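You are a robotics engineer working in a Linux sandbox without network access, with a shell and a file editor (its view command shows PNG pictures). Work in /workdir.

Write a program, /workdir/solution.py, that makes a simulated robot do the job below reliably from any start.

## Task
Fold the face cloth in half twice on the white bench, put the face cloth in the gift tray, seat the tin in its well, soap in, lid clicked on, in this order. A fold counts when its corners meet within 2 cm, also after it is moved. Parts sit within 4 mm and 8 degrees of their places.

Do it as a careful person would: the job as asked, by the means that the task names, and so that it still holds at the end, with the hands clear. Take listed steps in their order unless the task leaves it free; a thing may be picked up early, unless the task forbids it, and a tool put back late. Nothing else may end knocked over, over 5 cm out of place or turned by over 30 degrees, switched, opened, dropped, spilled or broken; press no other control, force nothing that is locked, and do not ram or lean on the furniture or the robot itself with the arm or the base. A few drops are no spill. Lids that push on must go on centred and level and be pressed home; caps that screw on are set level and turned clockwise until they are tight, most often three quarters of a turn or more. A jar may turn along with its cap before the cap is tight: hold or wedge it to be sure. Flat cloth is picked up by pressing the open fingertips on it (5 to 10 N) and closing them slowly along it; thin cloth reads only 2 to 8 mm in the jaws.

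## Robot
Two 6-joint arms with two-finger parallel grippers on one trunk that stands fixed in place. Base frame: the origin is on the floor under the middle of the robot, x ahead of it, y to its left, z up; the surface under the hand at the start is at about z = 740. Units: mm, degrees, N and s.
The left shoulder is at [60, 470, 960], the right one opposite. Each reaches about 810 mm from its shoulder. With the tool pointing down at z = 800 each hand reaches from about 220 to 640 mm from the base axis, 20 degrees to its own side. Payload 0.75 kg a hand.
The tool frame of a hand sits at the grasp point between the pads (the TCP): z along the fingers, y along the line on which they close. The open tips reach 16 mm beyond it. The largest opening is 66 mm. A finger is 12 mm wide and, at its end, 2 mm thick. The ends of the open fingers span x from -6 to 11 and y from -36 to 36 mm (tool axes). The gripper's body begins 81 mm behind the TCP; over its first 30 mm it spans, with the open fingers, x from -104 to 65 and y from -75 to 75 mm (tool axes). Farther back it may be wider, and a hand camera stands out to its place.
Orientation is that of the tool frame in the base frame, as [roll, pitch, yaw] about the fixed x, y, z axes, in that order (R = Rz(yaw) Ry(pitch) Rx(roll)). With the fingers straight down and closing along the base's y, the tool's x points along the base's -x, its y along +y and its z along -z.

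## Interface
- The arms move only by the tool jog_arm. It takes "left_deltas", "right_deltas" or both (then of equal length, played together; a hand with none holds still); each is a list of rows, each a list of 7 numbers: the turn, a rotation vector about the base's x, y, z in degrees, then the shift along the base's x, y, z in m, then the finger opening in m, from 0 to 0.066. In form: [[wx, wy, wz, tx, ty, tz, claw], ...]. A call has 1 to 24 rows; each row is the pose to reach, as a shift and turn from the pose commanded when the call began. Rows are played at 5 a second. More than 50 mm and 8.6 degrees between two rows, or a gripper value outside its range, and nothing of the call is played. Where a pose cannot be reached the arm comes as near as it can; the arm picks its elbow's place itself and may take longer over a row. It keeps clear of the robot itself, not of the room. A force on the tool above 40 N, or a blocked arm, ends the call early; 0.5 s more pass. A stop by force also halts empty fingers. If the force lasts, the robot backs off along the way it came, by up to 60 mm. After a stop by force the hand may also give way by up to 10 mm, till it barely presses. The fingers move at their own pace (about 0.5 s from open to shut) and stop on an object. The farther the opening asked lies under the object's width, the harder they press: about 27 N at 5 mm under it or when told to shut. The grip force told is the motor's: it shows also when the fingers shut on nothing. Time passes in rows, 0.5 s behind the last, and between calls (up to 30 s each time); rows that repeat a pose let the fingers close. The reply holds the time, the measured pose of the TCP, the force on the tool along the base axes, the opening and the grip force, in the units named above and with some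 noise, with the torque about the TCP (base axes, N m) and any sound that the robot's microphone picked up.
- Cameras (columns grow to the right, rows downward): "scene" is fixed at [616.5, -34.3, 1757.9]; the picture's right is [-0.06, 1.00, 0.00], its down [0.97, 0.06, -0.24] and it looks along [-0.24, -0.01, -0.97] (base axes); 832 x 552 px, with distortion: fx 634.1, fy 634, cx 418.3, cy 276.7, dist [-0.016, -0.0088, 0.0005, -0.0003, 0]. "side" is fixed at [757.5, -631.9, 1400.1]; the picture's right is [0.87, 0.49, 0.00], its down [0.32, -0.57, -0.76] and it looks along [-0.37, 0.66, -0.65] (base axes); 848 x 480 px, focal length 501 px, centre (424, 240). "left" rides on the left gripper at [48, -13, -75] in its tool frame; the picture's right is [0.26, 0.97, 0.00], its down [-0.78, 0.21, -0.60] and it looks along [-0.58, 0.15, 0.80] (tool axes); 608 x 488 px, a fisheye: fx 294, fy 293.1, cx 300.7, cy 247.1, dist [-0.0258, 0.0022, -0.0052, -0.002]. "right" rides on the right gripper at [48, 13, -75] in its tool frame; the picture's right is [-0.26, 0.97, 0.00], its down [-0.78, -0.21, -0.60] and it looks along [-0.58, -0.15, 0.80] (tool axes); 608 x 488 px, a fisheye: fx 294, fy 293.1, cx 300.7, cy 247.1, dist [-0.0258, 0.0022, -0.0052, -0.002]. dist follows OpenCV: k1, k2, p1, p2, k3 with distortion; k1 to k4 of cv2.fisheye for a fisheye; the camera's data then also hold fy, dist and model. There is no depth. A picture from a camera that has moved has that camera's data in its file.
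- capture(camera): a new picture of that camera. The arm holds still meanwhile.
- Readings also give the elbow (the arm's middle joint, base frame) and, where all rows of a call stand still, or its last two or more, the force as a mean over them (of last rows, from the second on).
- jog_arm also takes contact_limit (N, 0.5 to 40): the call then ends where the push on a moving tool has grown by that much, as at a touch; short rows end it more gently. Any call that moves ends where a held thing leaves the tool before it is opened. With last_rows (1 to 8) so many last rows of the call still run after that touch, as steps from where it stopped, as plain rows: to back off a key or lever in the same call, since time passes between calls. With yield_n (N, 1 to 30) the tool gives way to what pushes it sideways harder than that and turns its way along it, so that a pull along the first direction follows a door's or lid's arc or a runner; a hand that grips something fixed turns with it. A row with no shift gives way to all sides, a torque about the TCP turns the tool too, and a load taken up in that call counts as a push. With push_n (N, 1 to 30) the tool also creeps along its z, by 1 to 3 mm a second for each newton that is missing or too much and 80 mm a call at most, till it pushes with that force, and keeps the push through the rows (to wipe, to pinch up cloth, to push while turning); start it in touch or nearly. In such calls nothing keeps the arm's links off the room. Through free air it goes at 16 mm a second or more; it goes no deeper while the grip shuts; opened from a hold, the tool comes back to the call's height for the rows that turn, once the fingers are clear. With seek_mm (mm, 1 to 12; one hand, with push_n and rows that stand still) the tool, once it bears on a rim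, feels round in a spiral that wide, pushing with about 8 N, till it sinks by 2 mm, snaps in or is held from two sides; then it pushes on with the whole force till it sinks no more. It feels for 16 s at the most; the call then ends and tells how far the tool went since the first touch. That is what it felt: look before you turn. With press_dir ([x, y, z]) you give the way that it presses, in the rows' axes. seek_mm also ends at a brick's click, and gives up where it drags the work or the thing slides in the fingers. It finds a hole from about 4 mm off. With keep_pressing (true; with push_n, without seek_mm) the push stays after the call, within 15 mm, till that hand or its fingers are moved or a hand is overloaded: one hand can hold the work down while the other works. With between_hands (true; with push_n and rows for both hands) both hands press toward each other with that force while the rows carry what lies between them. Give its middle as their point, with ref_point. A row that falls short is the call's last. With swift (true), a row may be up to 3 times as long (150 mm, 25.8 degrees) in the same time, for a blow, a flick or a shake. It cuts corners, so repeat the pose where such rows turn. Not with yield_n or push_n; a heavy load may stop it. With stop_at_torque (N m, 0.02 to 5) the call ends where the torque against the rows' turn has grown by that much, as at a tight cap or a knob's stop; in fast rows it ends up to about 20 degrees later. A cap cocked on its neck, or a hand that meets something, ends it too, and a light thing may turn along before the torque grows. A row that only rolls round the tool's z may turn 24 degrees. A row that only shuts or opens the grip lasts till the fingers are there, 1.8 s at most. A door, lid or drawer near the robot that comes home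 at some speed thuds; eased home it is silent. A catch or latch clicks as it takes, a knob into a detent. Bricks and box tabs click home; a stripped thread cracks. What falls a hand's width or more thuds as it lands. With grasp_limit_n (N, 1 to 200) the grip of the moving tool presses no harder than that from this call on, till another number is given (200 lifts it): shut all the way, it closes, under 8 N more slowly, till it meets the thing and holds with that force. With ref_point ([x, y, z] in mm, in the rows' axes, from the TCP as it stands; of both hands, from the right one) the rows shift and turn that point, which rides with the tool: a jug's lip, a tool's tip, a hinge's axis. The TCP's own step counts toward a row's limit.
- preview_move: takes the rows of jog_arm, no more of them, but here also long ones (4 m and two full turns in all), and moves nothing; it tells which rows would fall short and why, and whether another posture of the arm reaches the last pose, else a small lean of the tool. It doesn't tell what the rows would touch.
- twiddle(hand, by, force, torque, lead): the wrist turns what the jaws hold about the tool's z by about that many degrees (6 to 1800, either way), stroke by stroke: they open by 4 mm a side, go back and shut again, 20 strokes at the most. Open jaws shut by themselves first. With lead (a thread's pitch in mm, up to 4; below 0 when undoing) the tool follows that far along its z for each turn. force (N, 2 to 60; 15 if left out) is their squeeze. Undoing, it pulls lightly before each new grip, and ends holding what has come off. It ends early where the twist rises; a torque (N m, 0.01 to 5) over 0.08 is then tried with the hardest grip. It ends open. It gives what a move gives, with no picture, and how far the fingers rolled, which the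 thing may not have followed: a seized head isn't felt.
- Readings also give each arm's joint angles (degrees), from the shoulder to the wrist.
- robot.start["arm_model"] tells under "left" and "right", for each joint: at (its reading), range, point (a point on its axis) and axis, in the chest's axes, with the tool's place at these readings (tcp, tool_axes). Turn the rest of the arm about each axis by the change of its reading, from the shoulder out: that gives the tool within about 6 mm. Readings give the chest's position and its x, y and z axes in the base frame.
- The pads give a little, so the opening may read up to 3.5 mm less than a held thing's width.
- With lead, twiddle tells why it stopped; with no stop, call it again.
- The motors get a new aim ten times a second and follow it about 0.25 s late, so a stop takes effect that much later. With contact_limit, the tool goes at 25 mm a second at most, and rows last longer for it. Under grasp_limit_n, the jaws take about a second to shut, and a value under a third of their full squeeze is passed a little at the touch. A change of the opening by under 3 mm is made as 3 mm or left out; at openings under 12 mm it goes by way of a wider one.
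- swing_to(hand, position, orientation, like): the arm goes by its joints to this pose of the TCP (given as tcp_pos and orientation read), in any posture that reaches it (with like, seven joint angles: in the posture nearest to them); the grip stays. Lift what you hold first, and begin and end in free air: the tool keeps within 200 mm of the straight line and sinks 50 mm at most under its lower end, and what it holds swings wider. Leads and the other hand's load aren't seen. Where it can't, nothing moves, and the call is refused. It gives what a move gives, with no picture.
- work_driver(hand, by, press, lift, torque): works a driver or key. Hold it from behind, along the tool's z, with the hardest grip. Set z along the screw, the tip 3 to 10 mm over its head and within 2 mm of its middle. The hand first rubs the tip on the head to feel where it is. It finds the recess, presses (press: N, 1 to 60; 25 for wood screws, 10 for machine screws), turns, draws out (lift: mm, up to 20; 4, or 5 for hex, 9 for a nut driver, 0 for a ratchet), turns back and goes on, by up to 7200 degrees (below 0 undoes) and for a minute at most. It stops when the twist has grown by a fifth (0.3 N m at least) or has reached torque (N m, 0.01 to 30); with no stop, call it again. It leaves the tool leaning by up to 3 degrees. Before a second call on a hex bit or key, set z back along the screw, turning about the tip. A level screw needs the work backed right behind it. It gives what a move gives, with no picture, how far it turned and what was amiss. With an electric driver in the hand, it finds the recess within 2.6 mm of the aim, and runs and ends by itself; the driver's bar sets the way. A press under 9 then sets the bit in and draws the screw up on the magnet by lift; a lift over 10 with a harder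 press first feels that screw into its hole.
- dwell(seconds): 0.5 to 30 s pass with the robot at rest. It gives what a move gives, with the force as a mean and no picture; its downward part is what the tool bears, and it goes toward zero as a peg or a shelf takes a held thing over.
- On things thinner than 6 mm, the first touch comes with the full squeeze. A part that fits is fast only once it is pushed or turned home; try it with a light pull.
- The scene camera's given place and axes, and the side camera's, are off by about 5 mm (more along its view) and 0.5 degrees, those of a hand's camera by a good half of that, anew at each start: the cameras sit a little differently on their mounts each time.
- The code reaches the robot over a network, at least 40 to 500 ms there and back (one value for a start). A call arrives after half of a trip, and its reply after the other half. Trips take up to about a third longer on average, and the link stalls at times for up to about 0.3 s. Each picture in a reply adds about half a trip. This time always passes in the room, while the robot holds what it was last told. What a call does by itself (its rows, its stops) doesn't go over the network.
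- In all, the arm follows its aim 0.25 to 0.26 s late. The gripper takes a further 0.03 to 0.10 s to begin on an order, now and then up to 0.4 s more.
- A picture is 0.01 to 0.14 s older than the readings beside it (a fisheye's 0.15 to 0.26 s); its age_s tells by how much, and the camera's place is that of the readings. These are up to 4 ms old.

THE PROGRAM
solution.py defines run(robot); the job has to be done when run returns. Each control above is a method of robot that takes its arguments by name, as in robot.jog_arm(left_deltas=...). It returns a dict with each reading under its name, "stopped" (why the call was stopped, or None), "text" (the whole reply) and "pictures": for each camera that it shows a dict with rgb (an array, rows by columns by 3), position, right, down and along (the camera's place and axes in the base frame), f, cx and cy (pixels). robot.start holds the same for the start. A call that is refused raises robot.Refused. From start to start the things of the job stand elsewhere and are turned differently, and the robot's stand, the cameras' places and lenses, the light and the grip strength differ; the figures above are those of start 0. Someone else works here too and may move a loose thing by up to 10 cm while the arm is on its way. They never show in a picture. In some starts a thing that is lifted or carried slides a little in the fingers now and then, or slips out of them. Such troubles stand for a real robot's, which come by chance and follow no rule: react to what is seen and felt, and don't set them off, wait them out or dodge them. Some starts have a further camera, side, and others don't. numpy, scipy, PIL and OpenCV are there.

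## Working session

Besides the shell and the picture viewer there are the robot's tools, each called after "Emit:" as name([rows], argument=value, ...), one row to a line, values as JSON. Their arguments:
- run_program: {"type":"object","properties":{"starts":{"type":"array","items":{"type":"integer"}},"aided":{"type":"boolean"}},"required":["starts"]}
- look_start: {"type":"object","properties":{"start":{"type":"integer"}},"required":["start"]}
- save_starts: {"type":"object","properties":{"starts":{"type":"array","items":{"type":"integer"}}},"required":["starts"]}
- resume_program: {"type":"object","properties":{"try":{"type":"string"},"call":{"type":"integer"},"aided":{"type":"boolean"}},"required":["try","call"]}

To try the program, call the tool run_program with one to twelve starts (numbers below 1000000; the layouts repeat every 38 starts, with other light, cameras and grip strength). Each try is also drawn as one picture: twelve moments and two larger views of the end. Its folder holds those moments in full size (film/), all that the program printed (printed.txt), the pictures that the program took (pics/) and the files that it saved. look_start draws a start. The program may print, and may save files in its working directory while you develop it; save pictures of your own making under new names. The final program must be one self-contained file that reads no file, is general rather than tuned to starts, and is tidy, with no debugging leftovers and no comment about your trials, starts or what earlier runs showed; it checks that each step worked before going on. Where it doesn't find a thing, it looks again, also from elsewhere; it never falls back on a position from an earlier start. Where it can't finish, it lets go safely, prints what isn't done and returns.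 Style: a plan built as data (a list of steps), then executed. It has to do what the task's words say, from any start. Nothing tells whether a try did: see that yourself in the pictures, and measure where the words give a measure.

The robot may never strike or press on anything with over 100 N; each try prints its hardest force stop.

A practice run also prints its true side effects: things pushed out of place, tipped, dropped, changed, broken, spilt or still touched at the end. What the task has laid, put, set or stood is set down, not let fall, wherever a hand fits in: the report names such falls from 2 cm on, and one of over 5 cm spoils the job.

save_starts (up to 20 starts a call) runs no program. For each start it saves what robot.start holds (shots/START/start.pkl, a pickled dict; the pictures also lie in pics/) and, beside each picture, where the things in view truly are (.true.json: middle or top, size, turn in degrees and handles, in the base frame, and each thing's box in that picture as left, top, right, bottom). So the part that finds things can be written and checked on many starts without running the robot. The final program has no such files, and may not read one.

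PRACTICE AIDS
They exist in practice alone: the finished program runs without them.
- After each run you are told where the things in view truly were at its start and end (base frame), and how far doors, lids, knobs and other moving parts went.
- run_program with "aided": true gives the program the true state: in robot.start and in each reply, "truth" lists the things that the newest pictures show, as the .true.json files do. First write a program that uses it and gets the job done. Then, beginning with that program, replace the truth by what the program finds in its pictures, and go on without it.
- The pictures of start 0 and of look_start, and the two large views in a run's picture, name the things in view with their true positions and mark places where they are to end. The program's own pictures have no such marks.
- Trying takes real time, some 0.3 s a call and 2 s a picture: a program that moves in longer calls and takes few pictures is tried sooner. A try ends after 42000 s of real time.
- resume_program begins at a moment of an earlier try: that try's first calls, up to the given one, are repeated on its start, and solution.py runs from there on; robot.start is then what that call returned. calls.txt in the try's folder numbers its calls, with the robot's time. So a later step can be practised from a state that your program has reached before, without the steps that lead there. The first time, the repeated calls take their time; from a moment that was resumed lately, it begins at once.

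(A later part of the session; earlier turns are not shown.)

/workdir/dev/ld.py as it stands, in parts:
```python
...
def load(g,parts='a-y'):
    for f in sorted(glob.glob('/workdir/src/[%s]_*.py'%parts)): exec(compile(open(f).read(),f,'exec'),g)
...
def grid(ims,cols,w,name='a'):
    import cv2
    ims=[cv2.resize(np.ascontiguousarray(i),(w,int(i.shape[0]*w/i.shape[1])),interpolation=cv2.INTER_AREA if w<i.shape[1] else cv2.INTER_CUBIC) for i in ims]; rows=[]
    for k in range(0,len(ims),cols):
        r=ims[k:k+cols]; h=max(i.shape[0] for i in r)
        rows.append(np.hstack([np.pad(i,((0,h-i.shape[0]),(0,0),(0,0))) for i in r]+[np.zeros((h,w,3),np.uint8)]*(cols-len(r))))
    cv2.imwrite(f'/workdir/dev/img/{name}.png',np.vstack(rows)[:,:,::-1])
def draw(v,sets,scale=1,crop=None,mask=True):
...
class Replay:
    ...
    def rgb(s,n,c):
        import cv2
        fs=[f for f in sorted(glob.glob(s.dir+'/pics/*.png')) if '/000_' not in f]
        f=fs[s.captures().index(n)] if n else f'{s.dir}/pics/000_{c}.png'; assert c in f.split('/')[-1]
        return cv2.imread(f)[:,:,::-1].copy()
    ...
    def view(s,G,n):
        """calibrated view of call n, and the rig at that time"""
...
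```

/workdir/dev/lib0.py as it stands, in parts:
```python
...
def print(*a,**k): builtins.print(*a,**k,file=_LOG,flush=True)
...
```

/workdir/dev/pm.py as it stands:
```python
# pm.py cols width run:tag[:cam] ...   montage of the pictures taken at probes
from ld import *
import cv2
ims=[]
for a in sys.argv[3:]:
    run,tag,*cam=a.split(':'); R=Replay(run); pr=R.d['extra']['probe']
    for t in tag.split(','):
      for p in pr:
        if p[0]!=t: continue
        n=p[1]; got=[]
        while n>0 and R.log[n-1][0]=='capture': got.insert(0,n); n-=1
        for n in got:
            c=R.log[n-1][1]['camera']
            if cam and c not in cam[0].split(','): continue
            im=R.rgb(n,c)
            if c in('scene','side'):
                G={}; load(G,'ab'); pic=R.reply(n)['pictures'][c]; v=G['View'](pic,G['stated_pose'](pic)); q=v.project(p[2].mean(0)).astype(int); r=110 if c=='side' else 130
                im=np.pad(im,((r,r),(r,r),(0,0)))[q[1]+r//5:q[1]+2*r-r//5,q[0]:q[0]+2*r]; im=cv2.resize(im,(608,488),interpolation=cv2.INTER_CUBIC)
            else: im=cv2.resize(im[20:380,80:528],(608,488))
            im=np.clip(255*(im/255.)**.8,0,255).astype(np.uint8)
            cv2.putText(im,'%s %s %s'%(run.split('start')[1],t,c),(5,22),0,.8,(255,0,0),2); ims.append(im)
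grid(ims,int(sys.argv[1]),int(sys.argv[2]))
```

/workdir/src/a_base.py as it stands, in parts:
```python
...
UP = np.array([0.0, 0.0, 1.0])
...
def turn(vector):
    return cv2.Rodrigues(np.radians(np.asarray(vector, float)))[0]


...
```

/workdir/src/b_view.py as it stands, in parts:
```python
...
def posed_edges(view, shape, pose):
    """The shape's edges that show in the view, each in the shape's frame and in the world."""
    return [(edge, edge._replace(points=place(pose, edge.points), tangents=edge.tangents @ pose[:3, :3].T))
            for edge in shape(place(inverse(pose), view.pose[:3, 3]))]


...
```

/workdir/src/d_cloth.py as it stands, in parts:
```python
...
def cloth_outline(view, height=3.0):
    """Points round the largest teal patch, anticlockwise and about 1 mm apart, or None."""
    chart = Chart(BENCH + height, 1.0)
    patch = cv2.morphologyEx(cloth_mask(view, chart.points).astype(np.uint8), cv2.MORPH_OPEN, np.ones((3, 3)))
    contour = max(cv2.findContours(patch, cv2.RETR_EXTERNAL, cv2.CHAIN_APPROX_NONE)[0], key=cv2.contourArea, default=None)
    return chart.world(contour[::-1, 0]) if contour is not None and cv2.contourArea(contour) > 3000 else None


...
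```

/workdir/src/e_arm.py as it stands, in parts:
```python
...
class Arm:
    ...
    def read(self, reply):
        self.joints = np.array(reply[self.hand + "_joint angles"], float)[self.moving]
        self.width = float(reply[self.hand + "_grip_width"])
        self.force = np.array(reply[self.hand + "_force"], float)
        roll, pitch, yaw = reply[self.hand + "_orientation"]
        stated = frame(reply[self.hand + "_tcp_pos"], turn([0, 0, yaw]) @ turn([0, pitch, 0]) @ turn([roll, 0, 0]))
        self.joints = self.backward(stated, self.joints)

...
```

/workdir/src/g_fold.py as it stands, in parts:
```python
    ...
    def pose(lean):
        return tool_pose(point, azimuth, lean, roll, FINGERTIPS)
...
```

Emit:
run_program(starts=[0,2,9,5,37,17,1,7,8,14,21,31], aided=true)

```text
start 0: the program ran to its end; ended at 361 s after 181 calls; force stops 0; side effects: none; picture: runs/026_start0/film.png
truly, at the start (base frame, mm): face cloth middle [528.0, -172.0, 743.0], its own corners [[333.0, -66.0, 743.0], [420.0, -355.0, 743.0], [712.0, -274.0, 743.0], [626.0, 15.0, 743.0]], 100% lying open; white bench top [680.0, 190.0, 740.0], turned -90.0 degrees; gift tray top [572.0, 247.0, 745.0], turned -95.0 degrees; gift tray middle [569.0, 210.0, 754.0], turned -95.0 degrees; soap tin middle [330.0, 313.0, 760.0], turned -129.0 degrees; round soap middle [366.0, 205.0, 758.0], turned 90.0 degrees; soap tin lid middle [318.0, 130.0, 752.0], turned -172.0 degrees; tin board middle [366.0, 205.0, 743.0], turned -90.0 degrees; folded yellow t-shirt middle [504.0, 556.0, 775.0], turned -89.0 degrees
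truly, at the end (base frame, mm): face cloth middle [568.0, 251.0, 761.0], its own corners [[493.0, 321.0, 763.0], [489.0, 314.0, 769.0], [505.0, 326.0, 769.0], [496.0, 306.0, 748.0]], 24% lying open; white bench top [680.0, 190.0, 740.0], turned -90.0 degrees; gift tray top [571.0, 249.0, 745.0], turned -96.0 degrees; gift tray middle [567.0, 212.0, 754.0], turned -96.0 degrees; soap tin middle [555.0, 101.0, 759.0], turned -51.0 degrees; round soap middle [557.0, 101.0, 760.0], turned 153.0 degrees; soap tin lid middle [555.0, 101.0, 770.0], turned -75.0 degrees; folded yellow t-shirt middle [504.0, 556.0, 775.0], turned -89.0 degrees; folded yellow t-shirt middle [521.0, 561.0, 755.0], turned -91.0 degrees; shirt board middle [510.0, 560.0, 743.0], turned -90.0 degrees; tin board middle [366.0, 205.0, 743.0], turned -90.0 degrees
f13 c20 f20 c21

start 2: the program ran to its end; ended at 345 s after 187 calls; force stops 0; side effects: none; picture: runs/026_start2/film.png
truly, at the start (base frame, mm): face cloth middle [535.0, -55.0, 743.0], its own corners [[354.0, 73.0, 743.0], [406.0, -224.0, 743.0], [706.0, -178.0, 743.0], [654.0, 119.0, 743.0]], 100% lying open; white bench top [680.0, 290.0, 740.0], turned -90.0 degrees; gift tray top [560.0, 337.0, 745.0], turned -95.0 degrees; gift tray middle [557.0, 300.0, 754.0], turned -95.0 degrees; soap tin middle [366.0, 395.0, 760.0], turned 90.0 degrees; round soap middle [366.0, 305.0, 758.0], turned 90.0 degrees; soap tin lid middle [340.0, 192.0, 752.0], turned 126.0 degrees; tin board middle [366.0, 305.0, 743.0], turned -90.0 degrees; folded yellow t-shirt middle [503.0, 656.0, 775.0], turned -89.0 degrees; folded yellow t-shirt middle [520.0, 661.0, 755.0], turned -91.0 degrees; shirt board middle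 [510.0, 660.0, 743.0], turned -90.0 degrees
truly, at the end (base frame, mm): face cloth middle [571.0, 322.0, 764.0], its own corners [[505.0, 413.0, 748.0], [492.0, 408.0, 751.0], [512.0, 417.0, 754.0], [596.0, 377.0, 748.0]], 27% lying open; white bench top [680.0, 290.0, 740.0], turned -90.0 degrees; gift tray top [564.0, 340.0, 745.0], turned -96.0 degrees; gift tray middle [560.0, 303.0, 754.0], turned -96.0 degrees; soap tin middle [547.0, 192.0, 759.0], turned 153.0 degrees; round soap middle [545.0, 191.0, 760.0], turned 27.0 degrees; soap tin lid middle [547.0, 192.0, 770.0], turned -159.0 degrees; tin board middle [366.0, 305.0, 743.0], turned -90.0 degrees; folded yellow t-shirt middle [503.0, 656.0, 775.0], turned -89.0 degrees; folded yellow t-shirt middle [520.0, 661.0, 755.0], turned -91.0 degrees; shirt board middle [510.0, 660.0, 743.0], turned -90.0 degrees
f10 c82 lay the cloth in the tray: the result is not right
FAILED lay the cloth in the tray
f82 c108

start 9: the program ran to its end; ended at 337 s after 184 calls; force stops 0; side effects: none; picture: runs/026_start9/film.png
truly, at the start (base frame, mm): face cloth middle [456.0, -69.0, 743.0], its own corners [[299.0, 87.0, 743.0], [300.0, -215.0, 743.0], [604.0, -219.0, 743.0], [602.0, 83.0, 743.0]], 100% lying open; white bench top [630.0, 290.0, 740.0], turned -90.0 degrees; gift tray top [520.0, 356.0, 745.0], turned -91.0 degrees; gift tray middle [519.0, 318.0, 754.0], turned -91.0 degrees; soap tin middle [289.0, 445.0, 759.0], turned -29.0 degrees; round soap middle [316.0, 305.0, 758.0], turned 90.0 degrees; soap tin lid middle [274.0, 185.0, 751.0], turned -123.0 degrees; tin board middle [316.0, 305.0, 743.0], turned -90.0 degrees; folded yellow t-shirt middle [453.0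, 656.0, 775.0], turned -89.0 degrees; folded yellow t-shirt middle [470.0, 661.0, 755.0], turned -91.0 degrees; shirt board middle [460.0, 660.0, 743.0], turned -90.0 degrees
truly, at the end (base frame, mm): face cloth middle [521.0, 355.0, 763.0], its own corners [[443.0, 418.0, 768.0], [442.0, 415.0, 775.0], [456.0, 427.0, 786.0], [443.0, 412.0, 754.0]], 24% lying open; white bench top [630.0, 290.0, 740.0], turned -90.0 degrees; gift tray top [523.0, 360.0, 745.0], turned -92.0 degrees; gift tray middle [521.0, 322.0, 754.0], turned -92.0 degrees; soap tin middle [515.0, 210.0, 759.0], turned 4.0 degrees; round soap middle [514.0, 211.0, 760.0], turned 173.0 degrees; soap tin lid middle [515.0, 210.0, 770.0], turned -20.0 degrees; folded yellow t-shirt middle [453.0, 656.0, 775.0], turned -89.0 degrees; tin board middle [316.0, 305.0, 743.0], turned -90.0 degrees; folded yellow t-shirt middle [470.0, 661.0, 755.0], turned -91.0 degrees; shirt board middle [460.0, 660.0, 743.0], turned -90.0 degrees
f11 c15 f15 c19

start 5: the program ran to its end; ended at 406 s after 216 calls; force stops 0; side effects: none; picture: runs/026_start5/film.png
truly, at the start (base frame, mm): face cloth middle [569.0, -114.0, 743.0], its own corners [[411.0, 41.0, 743.0], [414.0, -261.0, 743.0], [718.0, -263.0, 743.0], [714.0, 39.0, 743.0]], 100% lying open; white bench top [730.0, 290.0, 740.0], turned -90.0 degrees; gift tray top [622.0, 327.0, 745.0], turned -88.0 degrees; gift tray middle [623.0, 290.0, 754.0], turned -88.0 degrees; soap tin middle [409.0, 383.0, 760.0], turned 87.0 degrees; round soap middle [404.0, 293.0, 758.0], turned 87.0 degrees; soap tin lid middle [399.0, 203.0, 752.0], turned 87.0 degrees; tin board middle [404.0, 293.0, 743.0], turned -93.0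 degrees
truly, at the end (base frame, mm): face cloth middle [615.0, 330.0, 765.0], its own corners [[542.0, 401.0, 766.0], [538.0, 395.0, 769.0], [549.0, 402.0, 785.0], [552.0, 395.0, 755.0]], 23% lying open; white bench top [730.0, 290.0, 740.0], turned -90.0 degrees; gift tray top [622.0, 328.0, 745.0], turned -89.0 degrees; gift tray middle [623.0, 290.0, 754.0], turned -89.0 degrees; soap tin middle [624.0, 179.0, 759.0], turned 136.0 degrees; round soap middle [626.0, 180.0, 760.0], turned 142.0 degrees; soap tin lid middle [624.0, 179.0, 770.0], turned 155.0 degrees; tin board middle [404.0, 293.0, 743.0], turned -93.0 degrees; folded yellow t-shirt middle [553.0, 656.0, 775.0], turned -89.0 degrees; folded yellow t-shirt middle [570.0, 661.0, 755.0], turned -91.0 degrees; shirt board middle [560.0, 660.0, 743.0], turned -90.0 degrees
f10 c14 put the soap in the tin: the soap has slipped
f13 c14

start 37: the program ran to its end; ended at 468 s after 211 calls; force stops 0; side effects: none; picture: runs/026_start37/film.png
truly, at the start (base frame, mm): face cloth middle [532.0, -252.0, 743.0], its own corners [[369.0, -102.0, 743.0], [382.0, -403.0, 743.0], [686.0, -396.0, 743.0], [672.0, -95.0, 743.0]], 100% lying open; white bench top [680.0, 140.0, 740.0], turned -90.0 degrees; gift tray top [575.0, 181.0, 745.0], turned -97.0 degrees; gift tray middle [571.0, 144.0, 754.0], turned -97.0 degrees; soap tin middle [346.0, 227.0, 760.0], turned 19.0 degrees; round soap middle [366.0, 155.0, 758.0], turned 90.0 degrees; soap tin lid middle [333.0, 16.0, 750.0], turned 111.0 degrees; tin board middle [366.0, 155.0, 743.0], turned -90.0 degrees
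truly, at the end (base frame, mm): face cloth middle [571.0, 171.0, 763.0], its own corners [[500.0, 236.0, 757.0], [509.0, 246.0, 767.0], [525.0, 243.0, 766.0], [503.0, 230.0, 748.0]], 25% lying open; white bench top [680.0, 140.0, 740.0], turned -90.0 degrees; gift tray top [574.0, 179.0, 745.0], turned -96.0 degrees; gift tray middle [570.0, 142.0, 754.0], turned -96.0 degrees; soap tin middle [557.0, 31.0, 759.0], turned 84.0 degrees; round soap middle [555.0, 32.0, 760.0], turned 158.0 degrees; soap tin lid middle [557.0, 31.0, 770.0], turned 167.0 degrees; folded yellow t-shirt middle [504.0, 506.0, 775.0], turned -89.0 degrees; folded yellow t-shirt middle [521.0, 511.0, 755.0], turned -91.0 degrees; shirt board middle [510.0, 510.0, 743.0], turned -90.0 degrees; tin board middle [366.0, 155.0, 743.0], turned -90.0 degrees
f14 c29 f29 c25

start 17: the program ran to its end; ended at 398 s after 220 calls; force stops 0; side effects: none; picture: runs/026_start17/film.png
truly, at the start (base frame, mm): face cloth middle [486.0, -248.0, 743.0], its own corners [[281.0, -165.0, 743.0], [399.0, -442.0, 743.0], [681.0, -328.0, 743.0], [562.0, -51.0, 743.0]], 100% lying open; white bench top [630.0, 140.0, 740.0], turned -90.0 degrees; gift tray top [530.0, 193.0, 745.0], turned -90.0 degrees; gift tray middle [530.0, 156.0, 754.0], turned -90.0 degrees; soap tin middle [291.0, 289.0, 760.0], turned -168.0 degrees; round soap middle [316.0, 155.0, 758.0], turned 90.0 degrees; soap tin lid middle [300.0, 79.0, 752.0], turned -33.0 degrees; tin board middle [316.0, 155.0, 743.0], turned -90.0 degrees; folded yellow t-shirt middle [454.0, 506.0, 775.0], turned -89.0 degrees; folded yellow t-shirt middle [471.0, 511.0, 755.0], turned -91.0 degrees; shirt board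 middle [460.0, 510.0, 743.0], turned -90.0 degrees
truly, at the end (base frame, mm): face cloth middle [540.0, 192.0, 762.0], its own corners [[463.0, 271.0, 757.0], [464.0, 265.0, 765.0], [488.0, 259.0, 778.0], [477.0, 262.0, 748.0]], 25% lying open; white bench top [630.0, 140.0, 740.0], turned -90.0 degrees; gift tray top [538.0, 202.0, 745.0], turned -92.0 degrees; gift tray middle [537.0, 165.0, 754.0], turned -92.0 degrees; soap tin middle [531.0, 53.0, 759.0], turned -114.0 degrees; round soap middle [530.0, 52.0, 760.0], turned 156.0 degrees; soap tin lid middle [531.0, 53.0, 770.0], turned 23.0 degrees; folded yellow t-shirt middle [454.0, 506.0, 775.0], turned -89.0 degrees; folded yellow t-shirt middle [471.0, 511.0, 755.0], turned -91.0 degrees; shirt board middle [460.0, 510.0, 743.0], turned -90.0 degrees; tin board middle [316.0, 155.0, 743.0], turned -90.0 degrees
f16 c27 f27 c27

start 1: the program ran to its end; ended at 466 s after 232 calls; force stops 0; side effects: none; picture: runs/026_start1/film.png
truly, at the start (base frame, mm): face cloth middle [504.0, -229.0, 743.0], its own corners [[309.0, -124.0, 743.0], [396.0, -413.0, 743.0], [689.0, -330.0, 743.0], [601.0, -41.0, 743.0]], 100% lying open; white bench top [630.0, 140.0, 740.0], turned -90.0 degrees; gift tray top [532.0, 207.0, 745.0], turned -90.0 degrees; gift tray middle [532.0, 169.0, 754.0], turned -90.0 degrees; soap tin middle [289.0, 269.0, 760.0], turned 101.0 degrees; round soap middle [316.0, 155.0, 758.0], turned 90.0 degrees; soap tin lid middle [293.0, 33.0, 752.0], turned 10.0 degrees; tin board middle [316.0, 155.0, 743.0], turned -90.0 degrees
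truly, at the end (base frame, mm): face cloth middle [545.0, 197.0, 761.0], its own corners [[473.0, 274.0, 751.0], [477.0, 274.0, 768.0], [487.0, 282.0, 758.0], [459.0, 229.0, 748.0]], 27% lying open; white bench top [630.0, 140.0, 740.0], turned -90.0 degrees; gift tray top [531.0, 208.0, 745.0], turned -90.0 degrees; gift tray middle [531.0, 170.0, 754.0], turned -90.0 degrees; soap tin middle [530.0, 59.0, 759.0], turned 161.0 degrees; round soap middle [531.0, 59.0, 760.0], turned 141.0 degrees; soap tin lid middle [530.0, 59.0, 770.0], turned 32.0 degrees; folded yellow t-shirt middle [454.0, 506.0, 775.0], turned -89.0 degrees; folded yellow t-shirt middle [471.0, 511.0, 755.0], turned -91.0 degrees; shirt board middle [460.0, 510.0, 743.0], turned -90.0 degrees; tin board middle [316.0, 155.0, 743.0], turned -90.0 degrees
f13 c22 put the soap in the tin: the soap has moved
f22 c59

start 7: the program ran to its end; ended at 355 s after 191 calls; force stops 0; side effects: none; picture: runs/026_start7/film.png
truly, at the start (base frame, mm): face cloth middle [561.0, -174.0, 743.0], its own corners [[403.0, -19.0, 743.0], [406.0, -321.0, 743.0], [710.0, -323.0, 743.0], [706.0, -21.0, 743.0]], 100% lying open; white bench top [680.0, 190.0, 740.0], turned -90.0 degrees; gift tray top [570.0, 228.0, 745.0], turned -99.0 degrees; gift tray middle [564.0, 191.0, 754.0], turned -99.0 degrees; soap tin middle [363.0, 273.0, 760.0], turned 89.0 degrees; round soap middle [361.0, 183.0, 758.0], turned 89.0 degrees; soap tin lid middle [316.0, 55.0, 750.0], turned -169.0 degrees; tin board middle [361.0, 183.0, 743.0], turned -91.0 degrees; folded yellow t-shirt middle [504.0, 556.0, 775.0], turned -89.0 degrees
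truly, at the end (base frame, mm): face cloth middle [571.0, 233.0, 761.0], its own corners [[531.0, 323.0, 748.0], [518.0, 317.0, 748.0], [531.0, 326.0, 757.0], [505.0, 291.0, 748.0]], 26% lying open; white bench top [680.0, 190.0, 740.0], turned -90.0 degrees; gift tray top [568.0, 227.0, 745.0], turned -99.0 degrees; gift tray middle [562.0, 190.0, 754.0], turned -99.0 degrees; soap tin middle [543.0, 80.0, 759.0], turned 148.0 degrees; round soap middle [543.0, 80.0, 760.0], turned 152.0 degrees; soap tin lid middle [543.0, 80.0, 770.0], turned -168.0 degrees; folded yellow t-shirt middle [504.0, 556.0, 775.0], turned -89.0 degrees; folded yellow t-shirt middle [521.0, 561.0, 755.0], turned -91.0 degrees; shirt board middle [510.0, 560.0, 743.0], turned -90.0 degrees; tin board middle [361.0, 184.0, 743.0], turned -91.0 degrees
f15 c24 put the soap in the tin: the soap has slipped
f25 c43

start 8: the program ran to its end; ended at 349 s after 184 calls; force stops 0; side effects: none; picture: runs/026_start8/film.png
truly, at the start (base frame, mm): face cloth middle [515.0, -216.0, 743.0], its own corners [[352.0, -65.0, 743.0], [365.0, -367.0, 743.0], [668.0, -361.0, 743.0], [656.0, -59.0, 743.0]], 100% lying open; white bench top [680.0, 190.0, 740.0], turned -90.0 degrees; gift tray top [564.0, 229.0, 745.0], turned -83.0 degrees; gift tray middle [569.0, 191.0, 754.0], turned -83.0 degrees; soap tin middle [286.0, 289.0, 756.0], turned -81.0 degrees; round soap middle [351.0, 195.0, 758.0], turned 90.0 degrees; soap tin lid middle [317.0, 109.0, 752.0], turned -119.0 degrees; tin board middle [351.0, 195.0, 743.0], turned -90.0 degrees
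truly, at the end (base frame, mm): face cloth middle [567.0, 212.0, 762.0], its own corners [[496.0, 298.0, 750.0], [480.0, 288.0, 756.0], [489.0, 296.0, 759.0], [633.0, 290.0, 750.0]], 32% lying open; white bench top [680.0, 190.0, 740.0], turned -90.0 degrees; gift tray top [563.0, 230.0, 745.0], turned -84.0 degrees; gift tray middle [567.0, 193.0, 754.0], turned -84.0 degrees; soap tin middle [579.0, 82.0, 759.0], turned 20.0 degrees; round soap middle [579.0, 81.0, 760.0], turned 155.0 degrees; soap tin lid middle [579.0, 82.0, 770.0], turned -40.0 degrees; folded yellow t-shirt middle [504.0, 556.0, 775.0], turned -89.0 degrees; folded yellow t-shirt middle [521.0, 561.0, 755.0], turned -91.0 degrees; shirt board middle [510.0, 560.0, 743.0], turned -90.0 degrees; tin board middle [351.0, 195.0, 743.0], turned -90.0 degrees
f9 c114 f115 c153

start 14: the program ran to its end; ended at 393 s after 199 calls; force stops 0; side effects: none; picture: runs/026_start14/film.png
truly, at the start (base frame, mm): face cloth middle [570.0, -78.0, 743.0], its own corners [[424.0, 89.0, 743.0], [404.0, -212.0, 743.0], [707.0, -238.0, 743.0], [727.0, 63.0, 743.0]], 100% lying open; white bench top [730.0, 290.0, 740.0], turned -90.0 degrees; gift tray top [619.0, 330.0, 745.0], turned -83.0 degrees; gift tray middle [623.0, 292.0, 754.0], turned -83.0 degrees; soap tin middle [375.0, 446.0, 759.0], turned -20.0 degrees; round soap middle [416.0, 305.0, 758.0], turned 90.0 degrees; soap tin lid middle [383.0, 217.0, 752.0], turned -54.0 degrees; tin board middle [416.0, 305.0, 743.0], turned -90.0 degrees; folded yellow t-shirt middle [554.0, 656.0, 775.0], turned -89.0 degrees; folded yellow t-shirt middle [571.0, 661.0, 755.0], turned -91.0 degrees; shirt board middle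 [560.0, 660.0, 743.0], turned -90.0 degrees
truly, at the end (base frame, mm): face cloth middle [626.0, 304.0, 768.0], its own corners [[553.0, 392.0, 751.0], [548.0, 389.0, 756.0], [554.0, 402.0, 767.0], [694.0, 368.0, 748.0]], 25% lying open; white bench top [730.0, 290.0, 740.0], turned -90.0 degrees; gift tray top [619.0, 329.0, 745.0], turned -83.0 degrees; gift tray middle [623.0, 292.0, 754.0], turned -83.0 degrees; soap tin middle [635.0, 181.0, 759.0], turned 12.0 degrees; round soap middle [634.0, 180.0, 760.0], turned 148.0 degrees; soap tin lid middle [635.0, 181.0, 770.0], turned 22.0 degrees; tin board middle [416.0, 305.0, 743.0], turned -90.0 degrees; folded yellow t-shirt middle [554.0, 656.0, 775.0], turned -89.0 degrees; folded yellow t-shirt middle [571.0, 661.0, 755.0], turned -91.0 degrees; shirt board middle [560.0, 660.0, 743.0], turned -90.0 degrees
f13 c149 lay the cloth in the tray: the result is not right
FAILED lay the cloth in the tray
f149 c147

start 21: the program ran to its end; ended at 493 s after 251 calls; force stops 0; side effects: none; picture: runs/026_start21/film.png
truly, at the start (base frame, mm): face cloth middle [504.0, -21.0, 743.0], its own corners [[371.0, 157.0, 743.0], [328.0, -142.0, 743.0], [628.0, -191.0, 743.0], [671.0, 108.0, 743.0]], 100% lying open; white bench top [680.0, 340.0, 740.0], turned -90.0 degrees; gift tray top [582.0, 378.0, 745.0], turned -105.0 degrees; gift tray middle [573.0, 342.0, 754.0], turned -105.0 degrees; soap tin middle [313.0, 427.0, 759.0], turned -143.0 degrees; round soap middle [361.0, 349.0, 758.0], turned 91.0 degrees; soap tin lid middle [306.0, 267.0, 751.0], turned -110.0 degrees; tin board middle [361.0, 349.0, 743.0], turned -89.0 degrees
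truly, at the end (base frame, mm): face cloth middle [584.0, 354.0, 762.0], its own corners [[548.0, 465.0, 756.0], [541.0, 466.0, 762.0], [550.0, 460.0, 771.0], [665.0, 398.0, 748.0]], 31% lying open; white bench top [680.0, 340.0, 740.0], turned -90.0 degrees; gift tray top [582.0, 379.0, 745.0], turned -105.0 degrees; gift tray middle [572.0, 342.0, 754.0], turned -105.0 degrees; soap tin middle [543.0, 233.0, 759.0], turned -59.0 degrees; round soap middle [369.0, 349.0, 758.0], turned 91.0 degrees; soap tin lid middle [543.0, 233.0, 770.0], turned 2.0 degrees; tin board middle [361.0, 349.0, 743.0], turned -89.0 degrees; folded yellow t-shirt middle [503.0, 706.0, 775.0], turned -89.0 degrees; folded yellow t-shirt middle [520.0, 711.0, 755.0], turned -91.0 degrees; shirt board middle [510.0, 710.0, 743.0], turned -90.0 degrees
f11 c124 lay the cloth in the tray: the result is not right
FAILED lay the cloth in the tray
put the soap in the tin: the soap has slipped
put the soap in the tin: the soap has slipped
put the soap in the tin: the soap has slipped
put the soap in the tin: the soap has slipped
put the soap in the tin: the soap has slipped
FAILED put the soap in the tin
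f123 c141

start 31: the program ran to its end; ended at 398 s after 190 calls; force stops 0; side effects: none; picture: runs/026_start31/film.png
truly, at the start (base frame, mm): face cloth middle [434.0, -138.0, 743.0], its own corners [[293.0, 33.0, 743.0], [265.0, -268.0, 743.0], [566.0, -302.0, 743.0], [594.0, -1.0, 743.0]], 100% lying open; white bench top [630.0, 240.0, 740.0], turned -90.0 degrees; gift tray top [518.0, 281.0, 745.0], turned -93.0 degrees; gift tray middle [516.0, 243.0, 754.0], turned -93.0 degrees; soap tin middle [284.0, 339.0, 760.0], turned 95.0 degrees; round soap middle [307.0, 265.0, 758.0], turned 86.0 degrees; soap tin lid middle [301.0, 175.0, 752.0], turned 86.0 degrees; tin board middle [307.0, 265.0, 743.0], turned -94.0 degrees; folded yellow t-shirt middle [453.0, 606.0, 775.0], turned -89.0 degrees; folded yellow t-shirt middle [470.0, 611.0, 755.0], turned -91.0 degrees; shirt board middle [460.0, 610.0, 743.0], turned -90.0 degrees
truly, at the end (base frame, mm): face cloth middle [604.0, 311.0, 763.0], its own corners [[533.0, 387.0, 748.0], [529.0, 370.0, 750.0], [540.0, 376.0, 779.0], [548.0, 374.0, 748.0]], 26% lying open; white bench top [630.0, 240.0, 740.0], turned -90.0 degrees; gift tray top [608.0, 308.0, 745.0], turned -94.0 degrees; gift tray middle [606.0, 271.0, 754.0], turned -94.0 degrees; soap tin middle [597.0, 160.0, 759.0], turned 176.0 degrees; round soap middle [595.0, 160.0, 760.0], turned 177.0 degrees; soap tin lid middle [597.0, 160.0, 770.0], turned 166.0 degrees; folded yellow t-shirt middle [453.0, 606.0, 775.0], turned -89.0 degrees; folded yellow t-shirt middle [470.0, 611.0, 755.0], turned -91.0 degrees; shirt board middle [460.0, 610.0, 743.0], turned -90.0 degrees; tin board middle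 [307.0, 265.0, 743.0], turned -94.0 degrees
f17 c13 lay the cloth in the tray: the result is not right
FAILED lay the cloth in the tray
f13 c19
```

```bash
cd /workdir
cat > dev/t55.py <<'EOF'
from ld import *
load(globals())
I=lambda a:' '.join('%3d'%round(x) for x in np.ravel(a))
rows=[]; hand='left'
for run in sorted(glob.glob('runs/%s_*'%sys.argv[1])):
  R=Replay(run[5:]); pr=R.d['extra'].get('probe',[])
  idx=[i for i,p in enumerate(pr) if p[0]=='fold2']+[len(pr)]
  for cyc,(i,j) in enumerate(zip(idx,idx[1:])):
    g={p[0]:p for p in pr[i:j]}
    if 'carried' not in g: continue
    rot=turn(UP*g['touch3'][5]); a=g['fold2'][2]@rot
    if np.ptp(a[:,:2],axis=0).max()>45: continue
    b=g['carried'][2]@turn(UP*g['carried'][5]); d=(b-b[2])-(a-a[2]); tp=g['touch3'][3][hand]@rot; tq=g['pinch3'][3][hand]@rot; fl=740+5*(cyc>0)
    sp=lambda t:np.linalg.norm(g[t][2][:,None,:2]-g[t][2][:,:2],axis=2).max()
    rows.append((cyc,'%2s'%run.split('start')[1],I(g['touch3'][7]['chosen']),I((g['hover3'][5][0]@rot-a.mean(0))[:2]),I((a[3]-tp)[:2]),I((a.mean(0)-tp)[:2]),'%4.1f %4.1f'%(tp[2]-fl,tq[2]-fl),I((tq-tp)[:2]),'%4.1f %4.1f'%tuple(g[t][4][hand] for t in('pinch3','down3')),I(d[3,:2]),I(d[0,:2]),I(d[1,:2]),I(g['carried'][2][[3,0,1,2],2]-745),I([sp('fold2'),sp('carried')])))
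print('cyc st|skew lean roll|seen-mean|c3-tip|mean-tip|z touch,pinch|drift|w|d c3|d c0|d c1 (rel c2; along diag, left)|z 3012|spread')
for r in sorted(rows): print(*r,sep='|')
EOF
python3 dev/t55.py 026; for n in 2 8 14 21 9 31; do grep -B3 -A3 "## touch3" runs/026_start$n/out.txt | grep jog_arm | head -2 | cut -c1-130; done
python3 - <<'EOF'
import re
s=open('/workdir/dev/pm.py').read()
s=s.replace("      for p in pr:\n        if p[0]!=t: continue\n","      for p in [p for p in pr if p[0]==t.rstrip('+')][:None if t[-1]=='+' else 1]:\n")
open('/workdir/dev/pm.py','w').write(s)
EOF
python3 dev/pm.py 6 266 026_start{2,8,14,21,9,31,5,0}:touch3,pinch3,carried:left
```

```text
cyc st|skew lean roll|seen-mean|c3-tip|mean-tip|z touch,pinch|drift|w|d c3|d c0|d c1 (rel c2; along diag, left)|z 3012|spread
0| 0|  0   0   0|  3   1| 24   2| 25   1| 5.6  3.8| -2  -2|10.9  9.9| -9   9| -4   3| -6  10|  3  21  27  25| 13  20
0| 1| 10  18  -3|  1   5| 32  -7| 31  -8| 7.0  3.7| -2  -1|11.9  9.7| -5 -11|  0  10| -3   7|  3  15  24  18| 14  23
0| 2| 10   0   0|  1   4| 24  -8| 27  -7| 6.4  6.4|  0  -2|10.3  8.8|-59 -36| -2  -2|  1   8|  3   3  13  14| 10  82
0| 5|  0   0   0|  6   2| 22  -6| 23  -1| 5.0  4.6|  0  -2|10.0  9.0| -2   9|  1   2| -1   7|  5  15  21  34| 10  15
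0| 7|  0   4   0|  9   9| 19  -9| 23  -6| 5.6  0.4|  2   2| 9.0  7.5| -9  21| -2   9| -3   5|  3  12  23  20| 16  25
0| 8|  5   6  -3|  3   2| 25  -5| 27  -2| 6.4  3.8| -1   0| 9.9  8.4|-85 -57| -5   1| -2  10|  4   6  22  19|  9 114
0| 9|  0  20   0|  5  -2| 27   1| 27   5| 6.2  5.7|  0  -2| 8.8  7.7|  0  13| -1  -2|  1   2|  7  18  25  42| 11  16
0|14|  5   0  -3| -2 -14| 28  16| 31  17|14.6 13.1|  1  -2|11.3 10.1|-113 -94| -8 -13| -4  -2|  3   3  10  22| 14 149
0|17| 20  30   0|  7   5| 27 -22| 27 -15| 4.7  4.9|  1  -1| 8.4  7.2|  1   5|  7  12|  7  16|  3  10  17  34| 17  27
0|21|  0   0   0|  3   2| 24   1| 27   3| 6.3  6.0|  0  -1| 8.7  7.3|-102 -58| -2  -7| -2   1|  3  15  24  37| 11 124
0|31|  0   0   0|  8   2| 17  -6| 18   1| 4.5  4.5|  0  -3| 7.6  6.8| -6  14|  4   6| -4   1| -2   4  10  37| 17  14
0|37| 15  26  -3|  7   4| 23 -12| 23 -12| 3.9  2.1| -1   2| 8.5  6.4|  0  23|  1  13|  6   2|  3  17  32  35| 15  30
1| 0| 15  24   0|  7  -3| 22   1| 26  -4| 2.5  2.4| -3   0| 9.4  9.4| -6   4|  0   3| -1   0|  3  18  24  24| 20  22
1| 1| 20   0   0| 11   0| 18 -21| 18 -10| 4.2  3.4|  3  -3| 7.7  7.1|-20  58|  0  -6|  0  -6|  3   6  23  13| 23  60
1| 5|  0  30   0|  2  -1| 30   3| 33   3| 3.6  3.5| -2  -2|11.0 11.0| -7  -3| -4   0| -3   0| 10  21  24  40| 14  14
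1| 7|  0  30   0|  8  -6| 19  18| 28   9| 3.7  3.6| -2   0| 8.0  7.8| -1  20|  1  -8| -1  -3|  3   3   3  12| 25  44
1| 9| 20   0   0|  8  -1| 18  -4| 18 -10| 1.9  1.6| -4   0| 6.9  6.7| -6   5| -3   9| -5   6|  9  23  30  41| 15  20
1|17|  0   0   0| 14   3|  8 -15| 10  -4| 1.5  1.3|  0  -4| 7.2  6.9| -2  11|  3  -5|  1   0|  3  12  20  33| 27  28
1|31|  0  30   0| 14   0| 15   2| 20   0|-1.7 -0.8| -4   0| 6.8  6.8| -6 -10|  0  -3| -2   4|  3   3   5  34| 14  20
1|37| 15  24   0| 11   4| 17   1| 20 -13| 3.6  3.6| -2  -1| 6.2  4.9| -1  -4| -3   6|  1  -6|  3  12  22  21| 30  26
67 jog_arm t 123.5  l n10 [425.   33.1 760.8] F[-7.6  8.9  9.1] w66.0 
69 jog_arm t 127.7 {'grasp_limit_n': 200} l n9 [426.6  31.6 760.7] F[-7.2  8.7  7.4] w10.3 
64 jog_arm t 114.6  l n10 [423.2 -16.3 761.1] F[-3.6  6.1  7.7] w66.0 
66 jog_arm t 120.0 {'grasp_limit_n': 200} l n9 [422.9 -17.3 758.5] F[ 7.2 -8.1  8.6] w9.9 
73 jog_arm t 141.8  l n10 [488.7  38.2 768.9] F[-9.9 10.5 13.1] w66.0 
75 jog_arm t 147.4 {'grasp_limit_n': 200} l n9 [490.3  37.3 767.5] F[-2.   0.9  9.9] w11.3 
67 jog_arm t 125.2  l n11 [440.9  34.8 760.5] F[-9.4 10.3 10.3] w65.9 
69 jog_arm t 128.8 {'grasp_limit_n': 200} l n9 [441.7  34.2 760. ] F[-0.6  0.5  9.7] w8.7 
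73 jog_arm t 125.1  l n10 [427.7  24.6 760.8] F[-6.5  6.5  8.4] w65.9 
75 jog_arm t 129.6 {'grasp_limit_n': 200} l n9 [428.8  23.3 760.4] F[-6.3  4.9  7. ] w8.8 
69 jog_arm t 138.0  l n9 [406.7  35.7 758.5] F[-6.3  9.1  6.4] w65.9 
71 jog_arm t 147.9 {'grasp_limit_n': 200} l n9 [409.4  33.9 758.7] F[ 2.7 -3.1  4.3] w7.6 
```

View /workdir/dev/img/a.png

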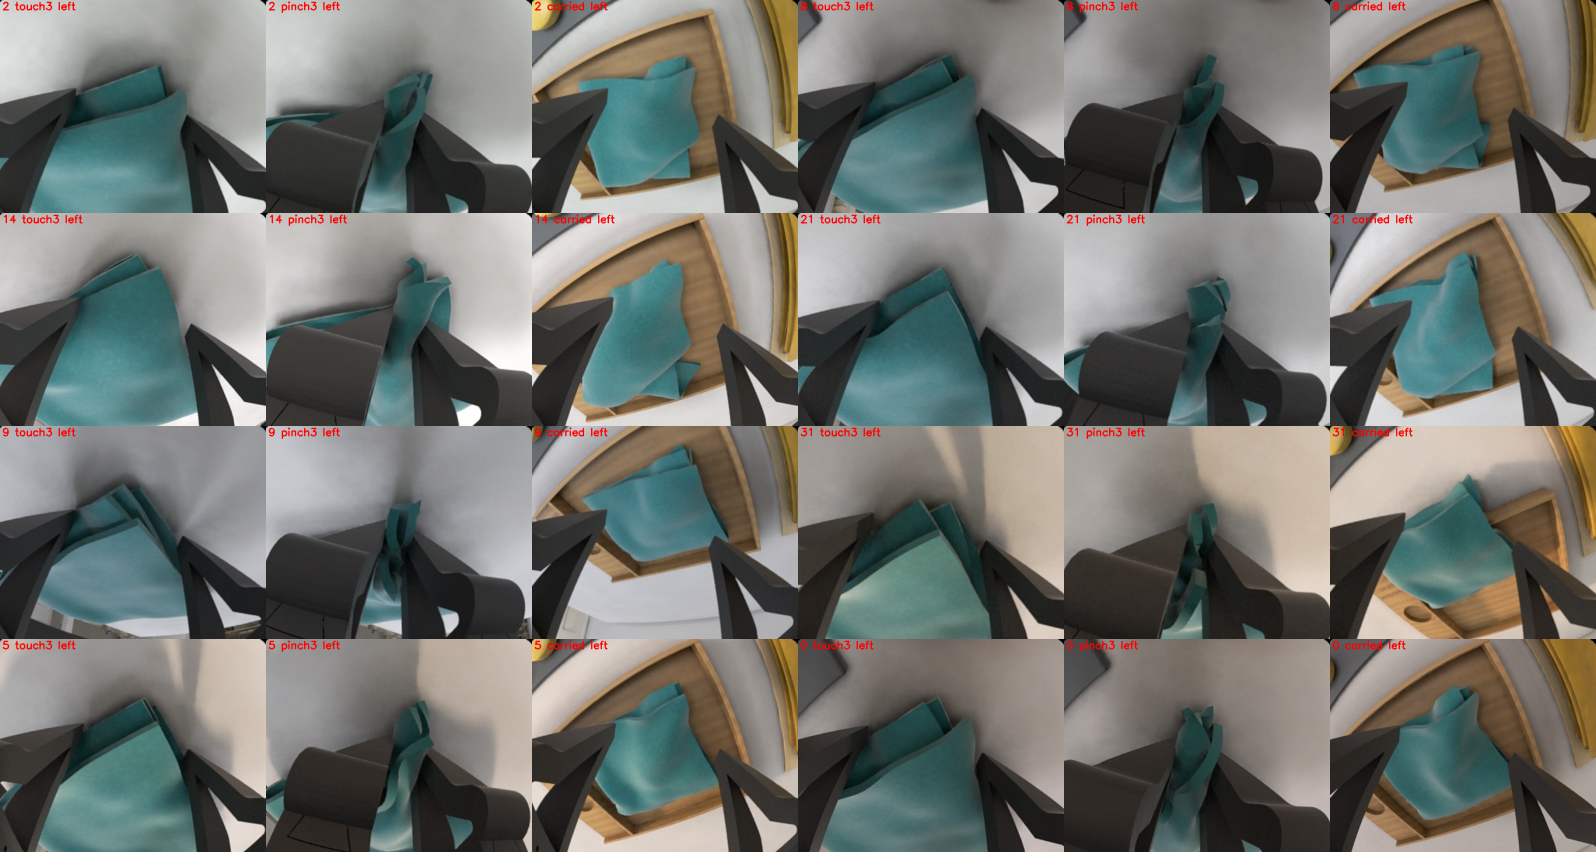

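```bash
cd /workdir; for n in 5 7 21; do grep -h "## held soap\|## gripped soap\|## hover soap" runs/026_start$n/out.txt | cut -c1-175 | head -6; echo; done
cat > dev/t56.py <<'EOF'
from ld import *
load(globals()); ims=[]
for n in(14,7,1,31):
    R=Replay('026_start%d'%n); p=[p for p in R.d['extra']['probe'] if p[0]=='hover3'][0]
    v,rig=R.view(globals(),p[1]); o=cloth_outline(v,12)
    ims.append(draw(v,[(o[::3],(255,255,0)),(p[2],(255,0,0)),(p[5][0]+UP*12,(0,0,255))],2,(p[2].mean(0),150)))
for n in(21,5,7):
    R=Replay('026_start%d'%n); P_=[p for p in R.d['extra']['parts'] if p[0]=='held' and p[4][0]=='soap']
    p=[p for p in P_ if p[4][1][1]<.6][:1] or P_[:1]; p=p[0]
    v,rig=R.view(globals(),p[1]); pose=p[4][1][0]
    ims.append(draw(v,[(e.points,(255,0,0)) for _,e in posed_edges(v,soap_edges,pose)],2,(pose[:3,3],150)))
R=Replay('026_start31'); p=[p for p in R.d['extra']['probe'] if p[0]=='over3'][0]; ims.append(R.rgb(p[1]-1,'scene')[:,140:692])
grid(ims,4,380)
EOF
python3 dev/t56.py
```

```text
## hover soap true [406.4 287.3 758. ] tilt 0 in tray [ -10.6 -218.8   30. ] tips-top [0.9 1.7 5.9] fit-true [ 0.3  1.9 -1.5] tilt 0.0 sup 0.71 seen 1.00
## gripped soap true [406.4 287.3 758. ] tilt 0 in tray [ -10.6 -218.8   30. ] tips-top [ -1.    0.8 -11.6] fit-true [ 0.3  1.9 -1.5] tilt 0.0 sup 1.00 seen 1.00
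## held soap true [627.4 173.3 802. ] tilt 2 in tray [111.   -1.9  74. ] tips-top [  0.7   0.4 -11.6] fit-true [ 1.6  0.7 -2.7] tilt 1.9 sup 0.56 seen 0.78
## held soap true [627.4 173.3 802. ] tilt 2 in tray [111.   -1.9  74. ] tips-top [  0.7   0.4 -11.6] fit-true [ 1.9  0.5 -3. ] tilt 1.9 sup 0.62 seen 0.78
## held soap true [626.4 173.3 795. ] tilt 0 in tray [111.   -2.9  67. ] tips-top [ -0.2  -0.3 -11.7] fit-true [ 1.  -0.2 -2.9] tilt 0.1 sup 0.53 seen 0.78
## held soap true [626.4 173.3 795. ] tilt 0 in tray [111.   -2.9  67. ] tips-top [ -0.2  -0.3 -11.7] fit-true [ 0.9 -0.1 -2.9] tilt 0.1 sup 0.51 seen 0.78

## hover soap true [357.  178.2 758. ] tilt 0 in tray [  39.7 -199.2   30. ] tips-top [-1.1  2.3  6.4] fit-true [-0.4  1.8 -1.8] tilt 0.0 sup 0.78 seen 1.00
## gripped soap true [359.  178.2 758. ] tilt 0 in tray [  39.3 -197.3   30. ] tips-top [  0.2  -0.3 -10.4] fit-true [-2.4  1.8 -1.8] tilt 0.0 sup 1.00 seen 1.00
## held soap true [546.   75.2 806. ] tilt 3 in tray [111.8   3.5  78. ] tips-top [  1.   -1.  -10.3] fit-true [ 0.4  0.2 -2.4] tilt 2.6 sup 0.55 seen 0.76
## held soap true [546.   75.2 806. ] tilt 3 in tray [111.8   3.5  78. ] tips-top [  1.   -1.  -10.3] fit-true [ 0.7 -0.  -2.7] tilt 2.6 sup 0.59 seen 0.76
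## hover soap true [356.  180.2 758. ] tilt 0 in tray [  37.8 -200.5   30. ] tips-top [0.  2.8 6.3] fit-true [ 0.5  1.6 -2. ] tilt 0.0 sup 0.74 seen 1.00
## gripped soap true [359.  179.2 758. ] tilt 0 in tray [  38.4 -197.4   30. ] tips-top [  0.4   0.8 -10.6] fit-true [-2.5  2.6 -2. ] tilt 0.0 sup 1.00 seen 1.00

## hover soap true [369.4 346.3 758. ] tilt 0 in tray [  47.8 -205.6   30. ] tips-top [0.1 1.2 5.9] fit-true [ 0.9  0.8 -1.3] tilt 0.0 sup 0.76 seen 1.00
## gripped soap true [371.4 346.3 758. ] tilt 0 in tray [  47.3 -203.7   30. ] tips-top [  0.   -1.  -10.8] fit-true [-1.1  0.8 -1.3] tilt 0.0 sup 1.00 seen 1.00
## held soap true [551.4 234.3 806. ] tilt 2 in tray [108.9  -0.8  78. ] tips-top [  0.8  -0.4 -11.9] fit-true [ 1.4  0.1 -3.7] tilt 1.8 sup 0.53 seen 0.78
## held soap true [551.4 234.3 806. ] tilt 2 in tray [108.9  -0.8  78. ] tips-top [  0.8  -0.4 -11.9] fit-true [ 1.7 -0.1 -4. ] tilt 1.8 sup 0.59 seen 0.79
## hover soap true [371.4 345.3 758. ] tilt 0 in tray [  48.3 -203.4   30. ] tips-top [0.  0.8 7.5] fit-true [ 0.9  0.4 -1.4] tilt 0.0 sup 0.72 seen 1.00
## gripped soap true [374.4 346.3 758. ] tilt 0 in tray [  46.6 -200.8   30. ] tips-top [ 0.6 -1.8 -9.6] fit-true [-2.1 -0.6 -1.4] tilt 0.0 sup 1.00 seen 1.00
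```

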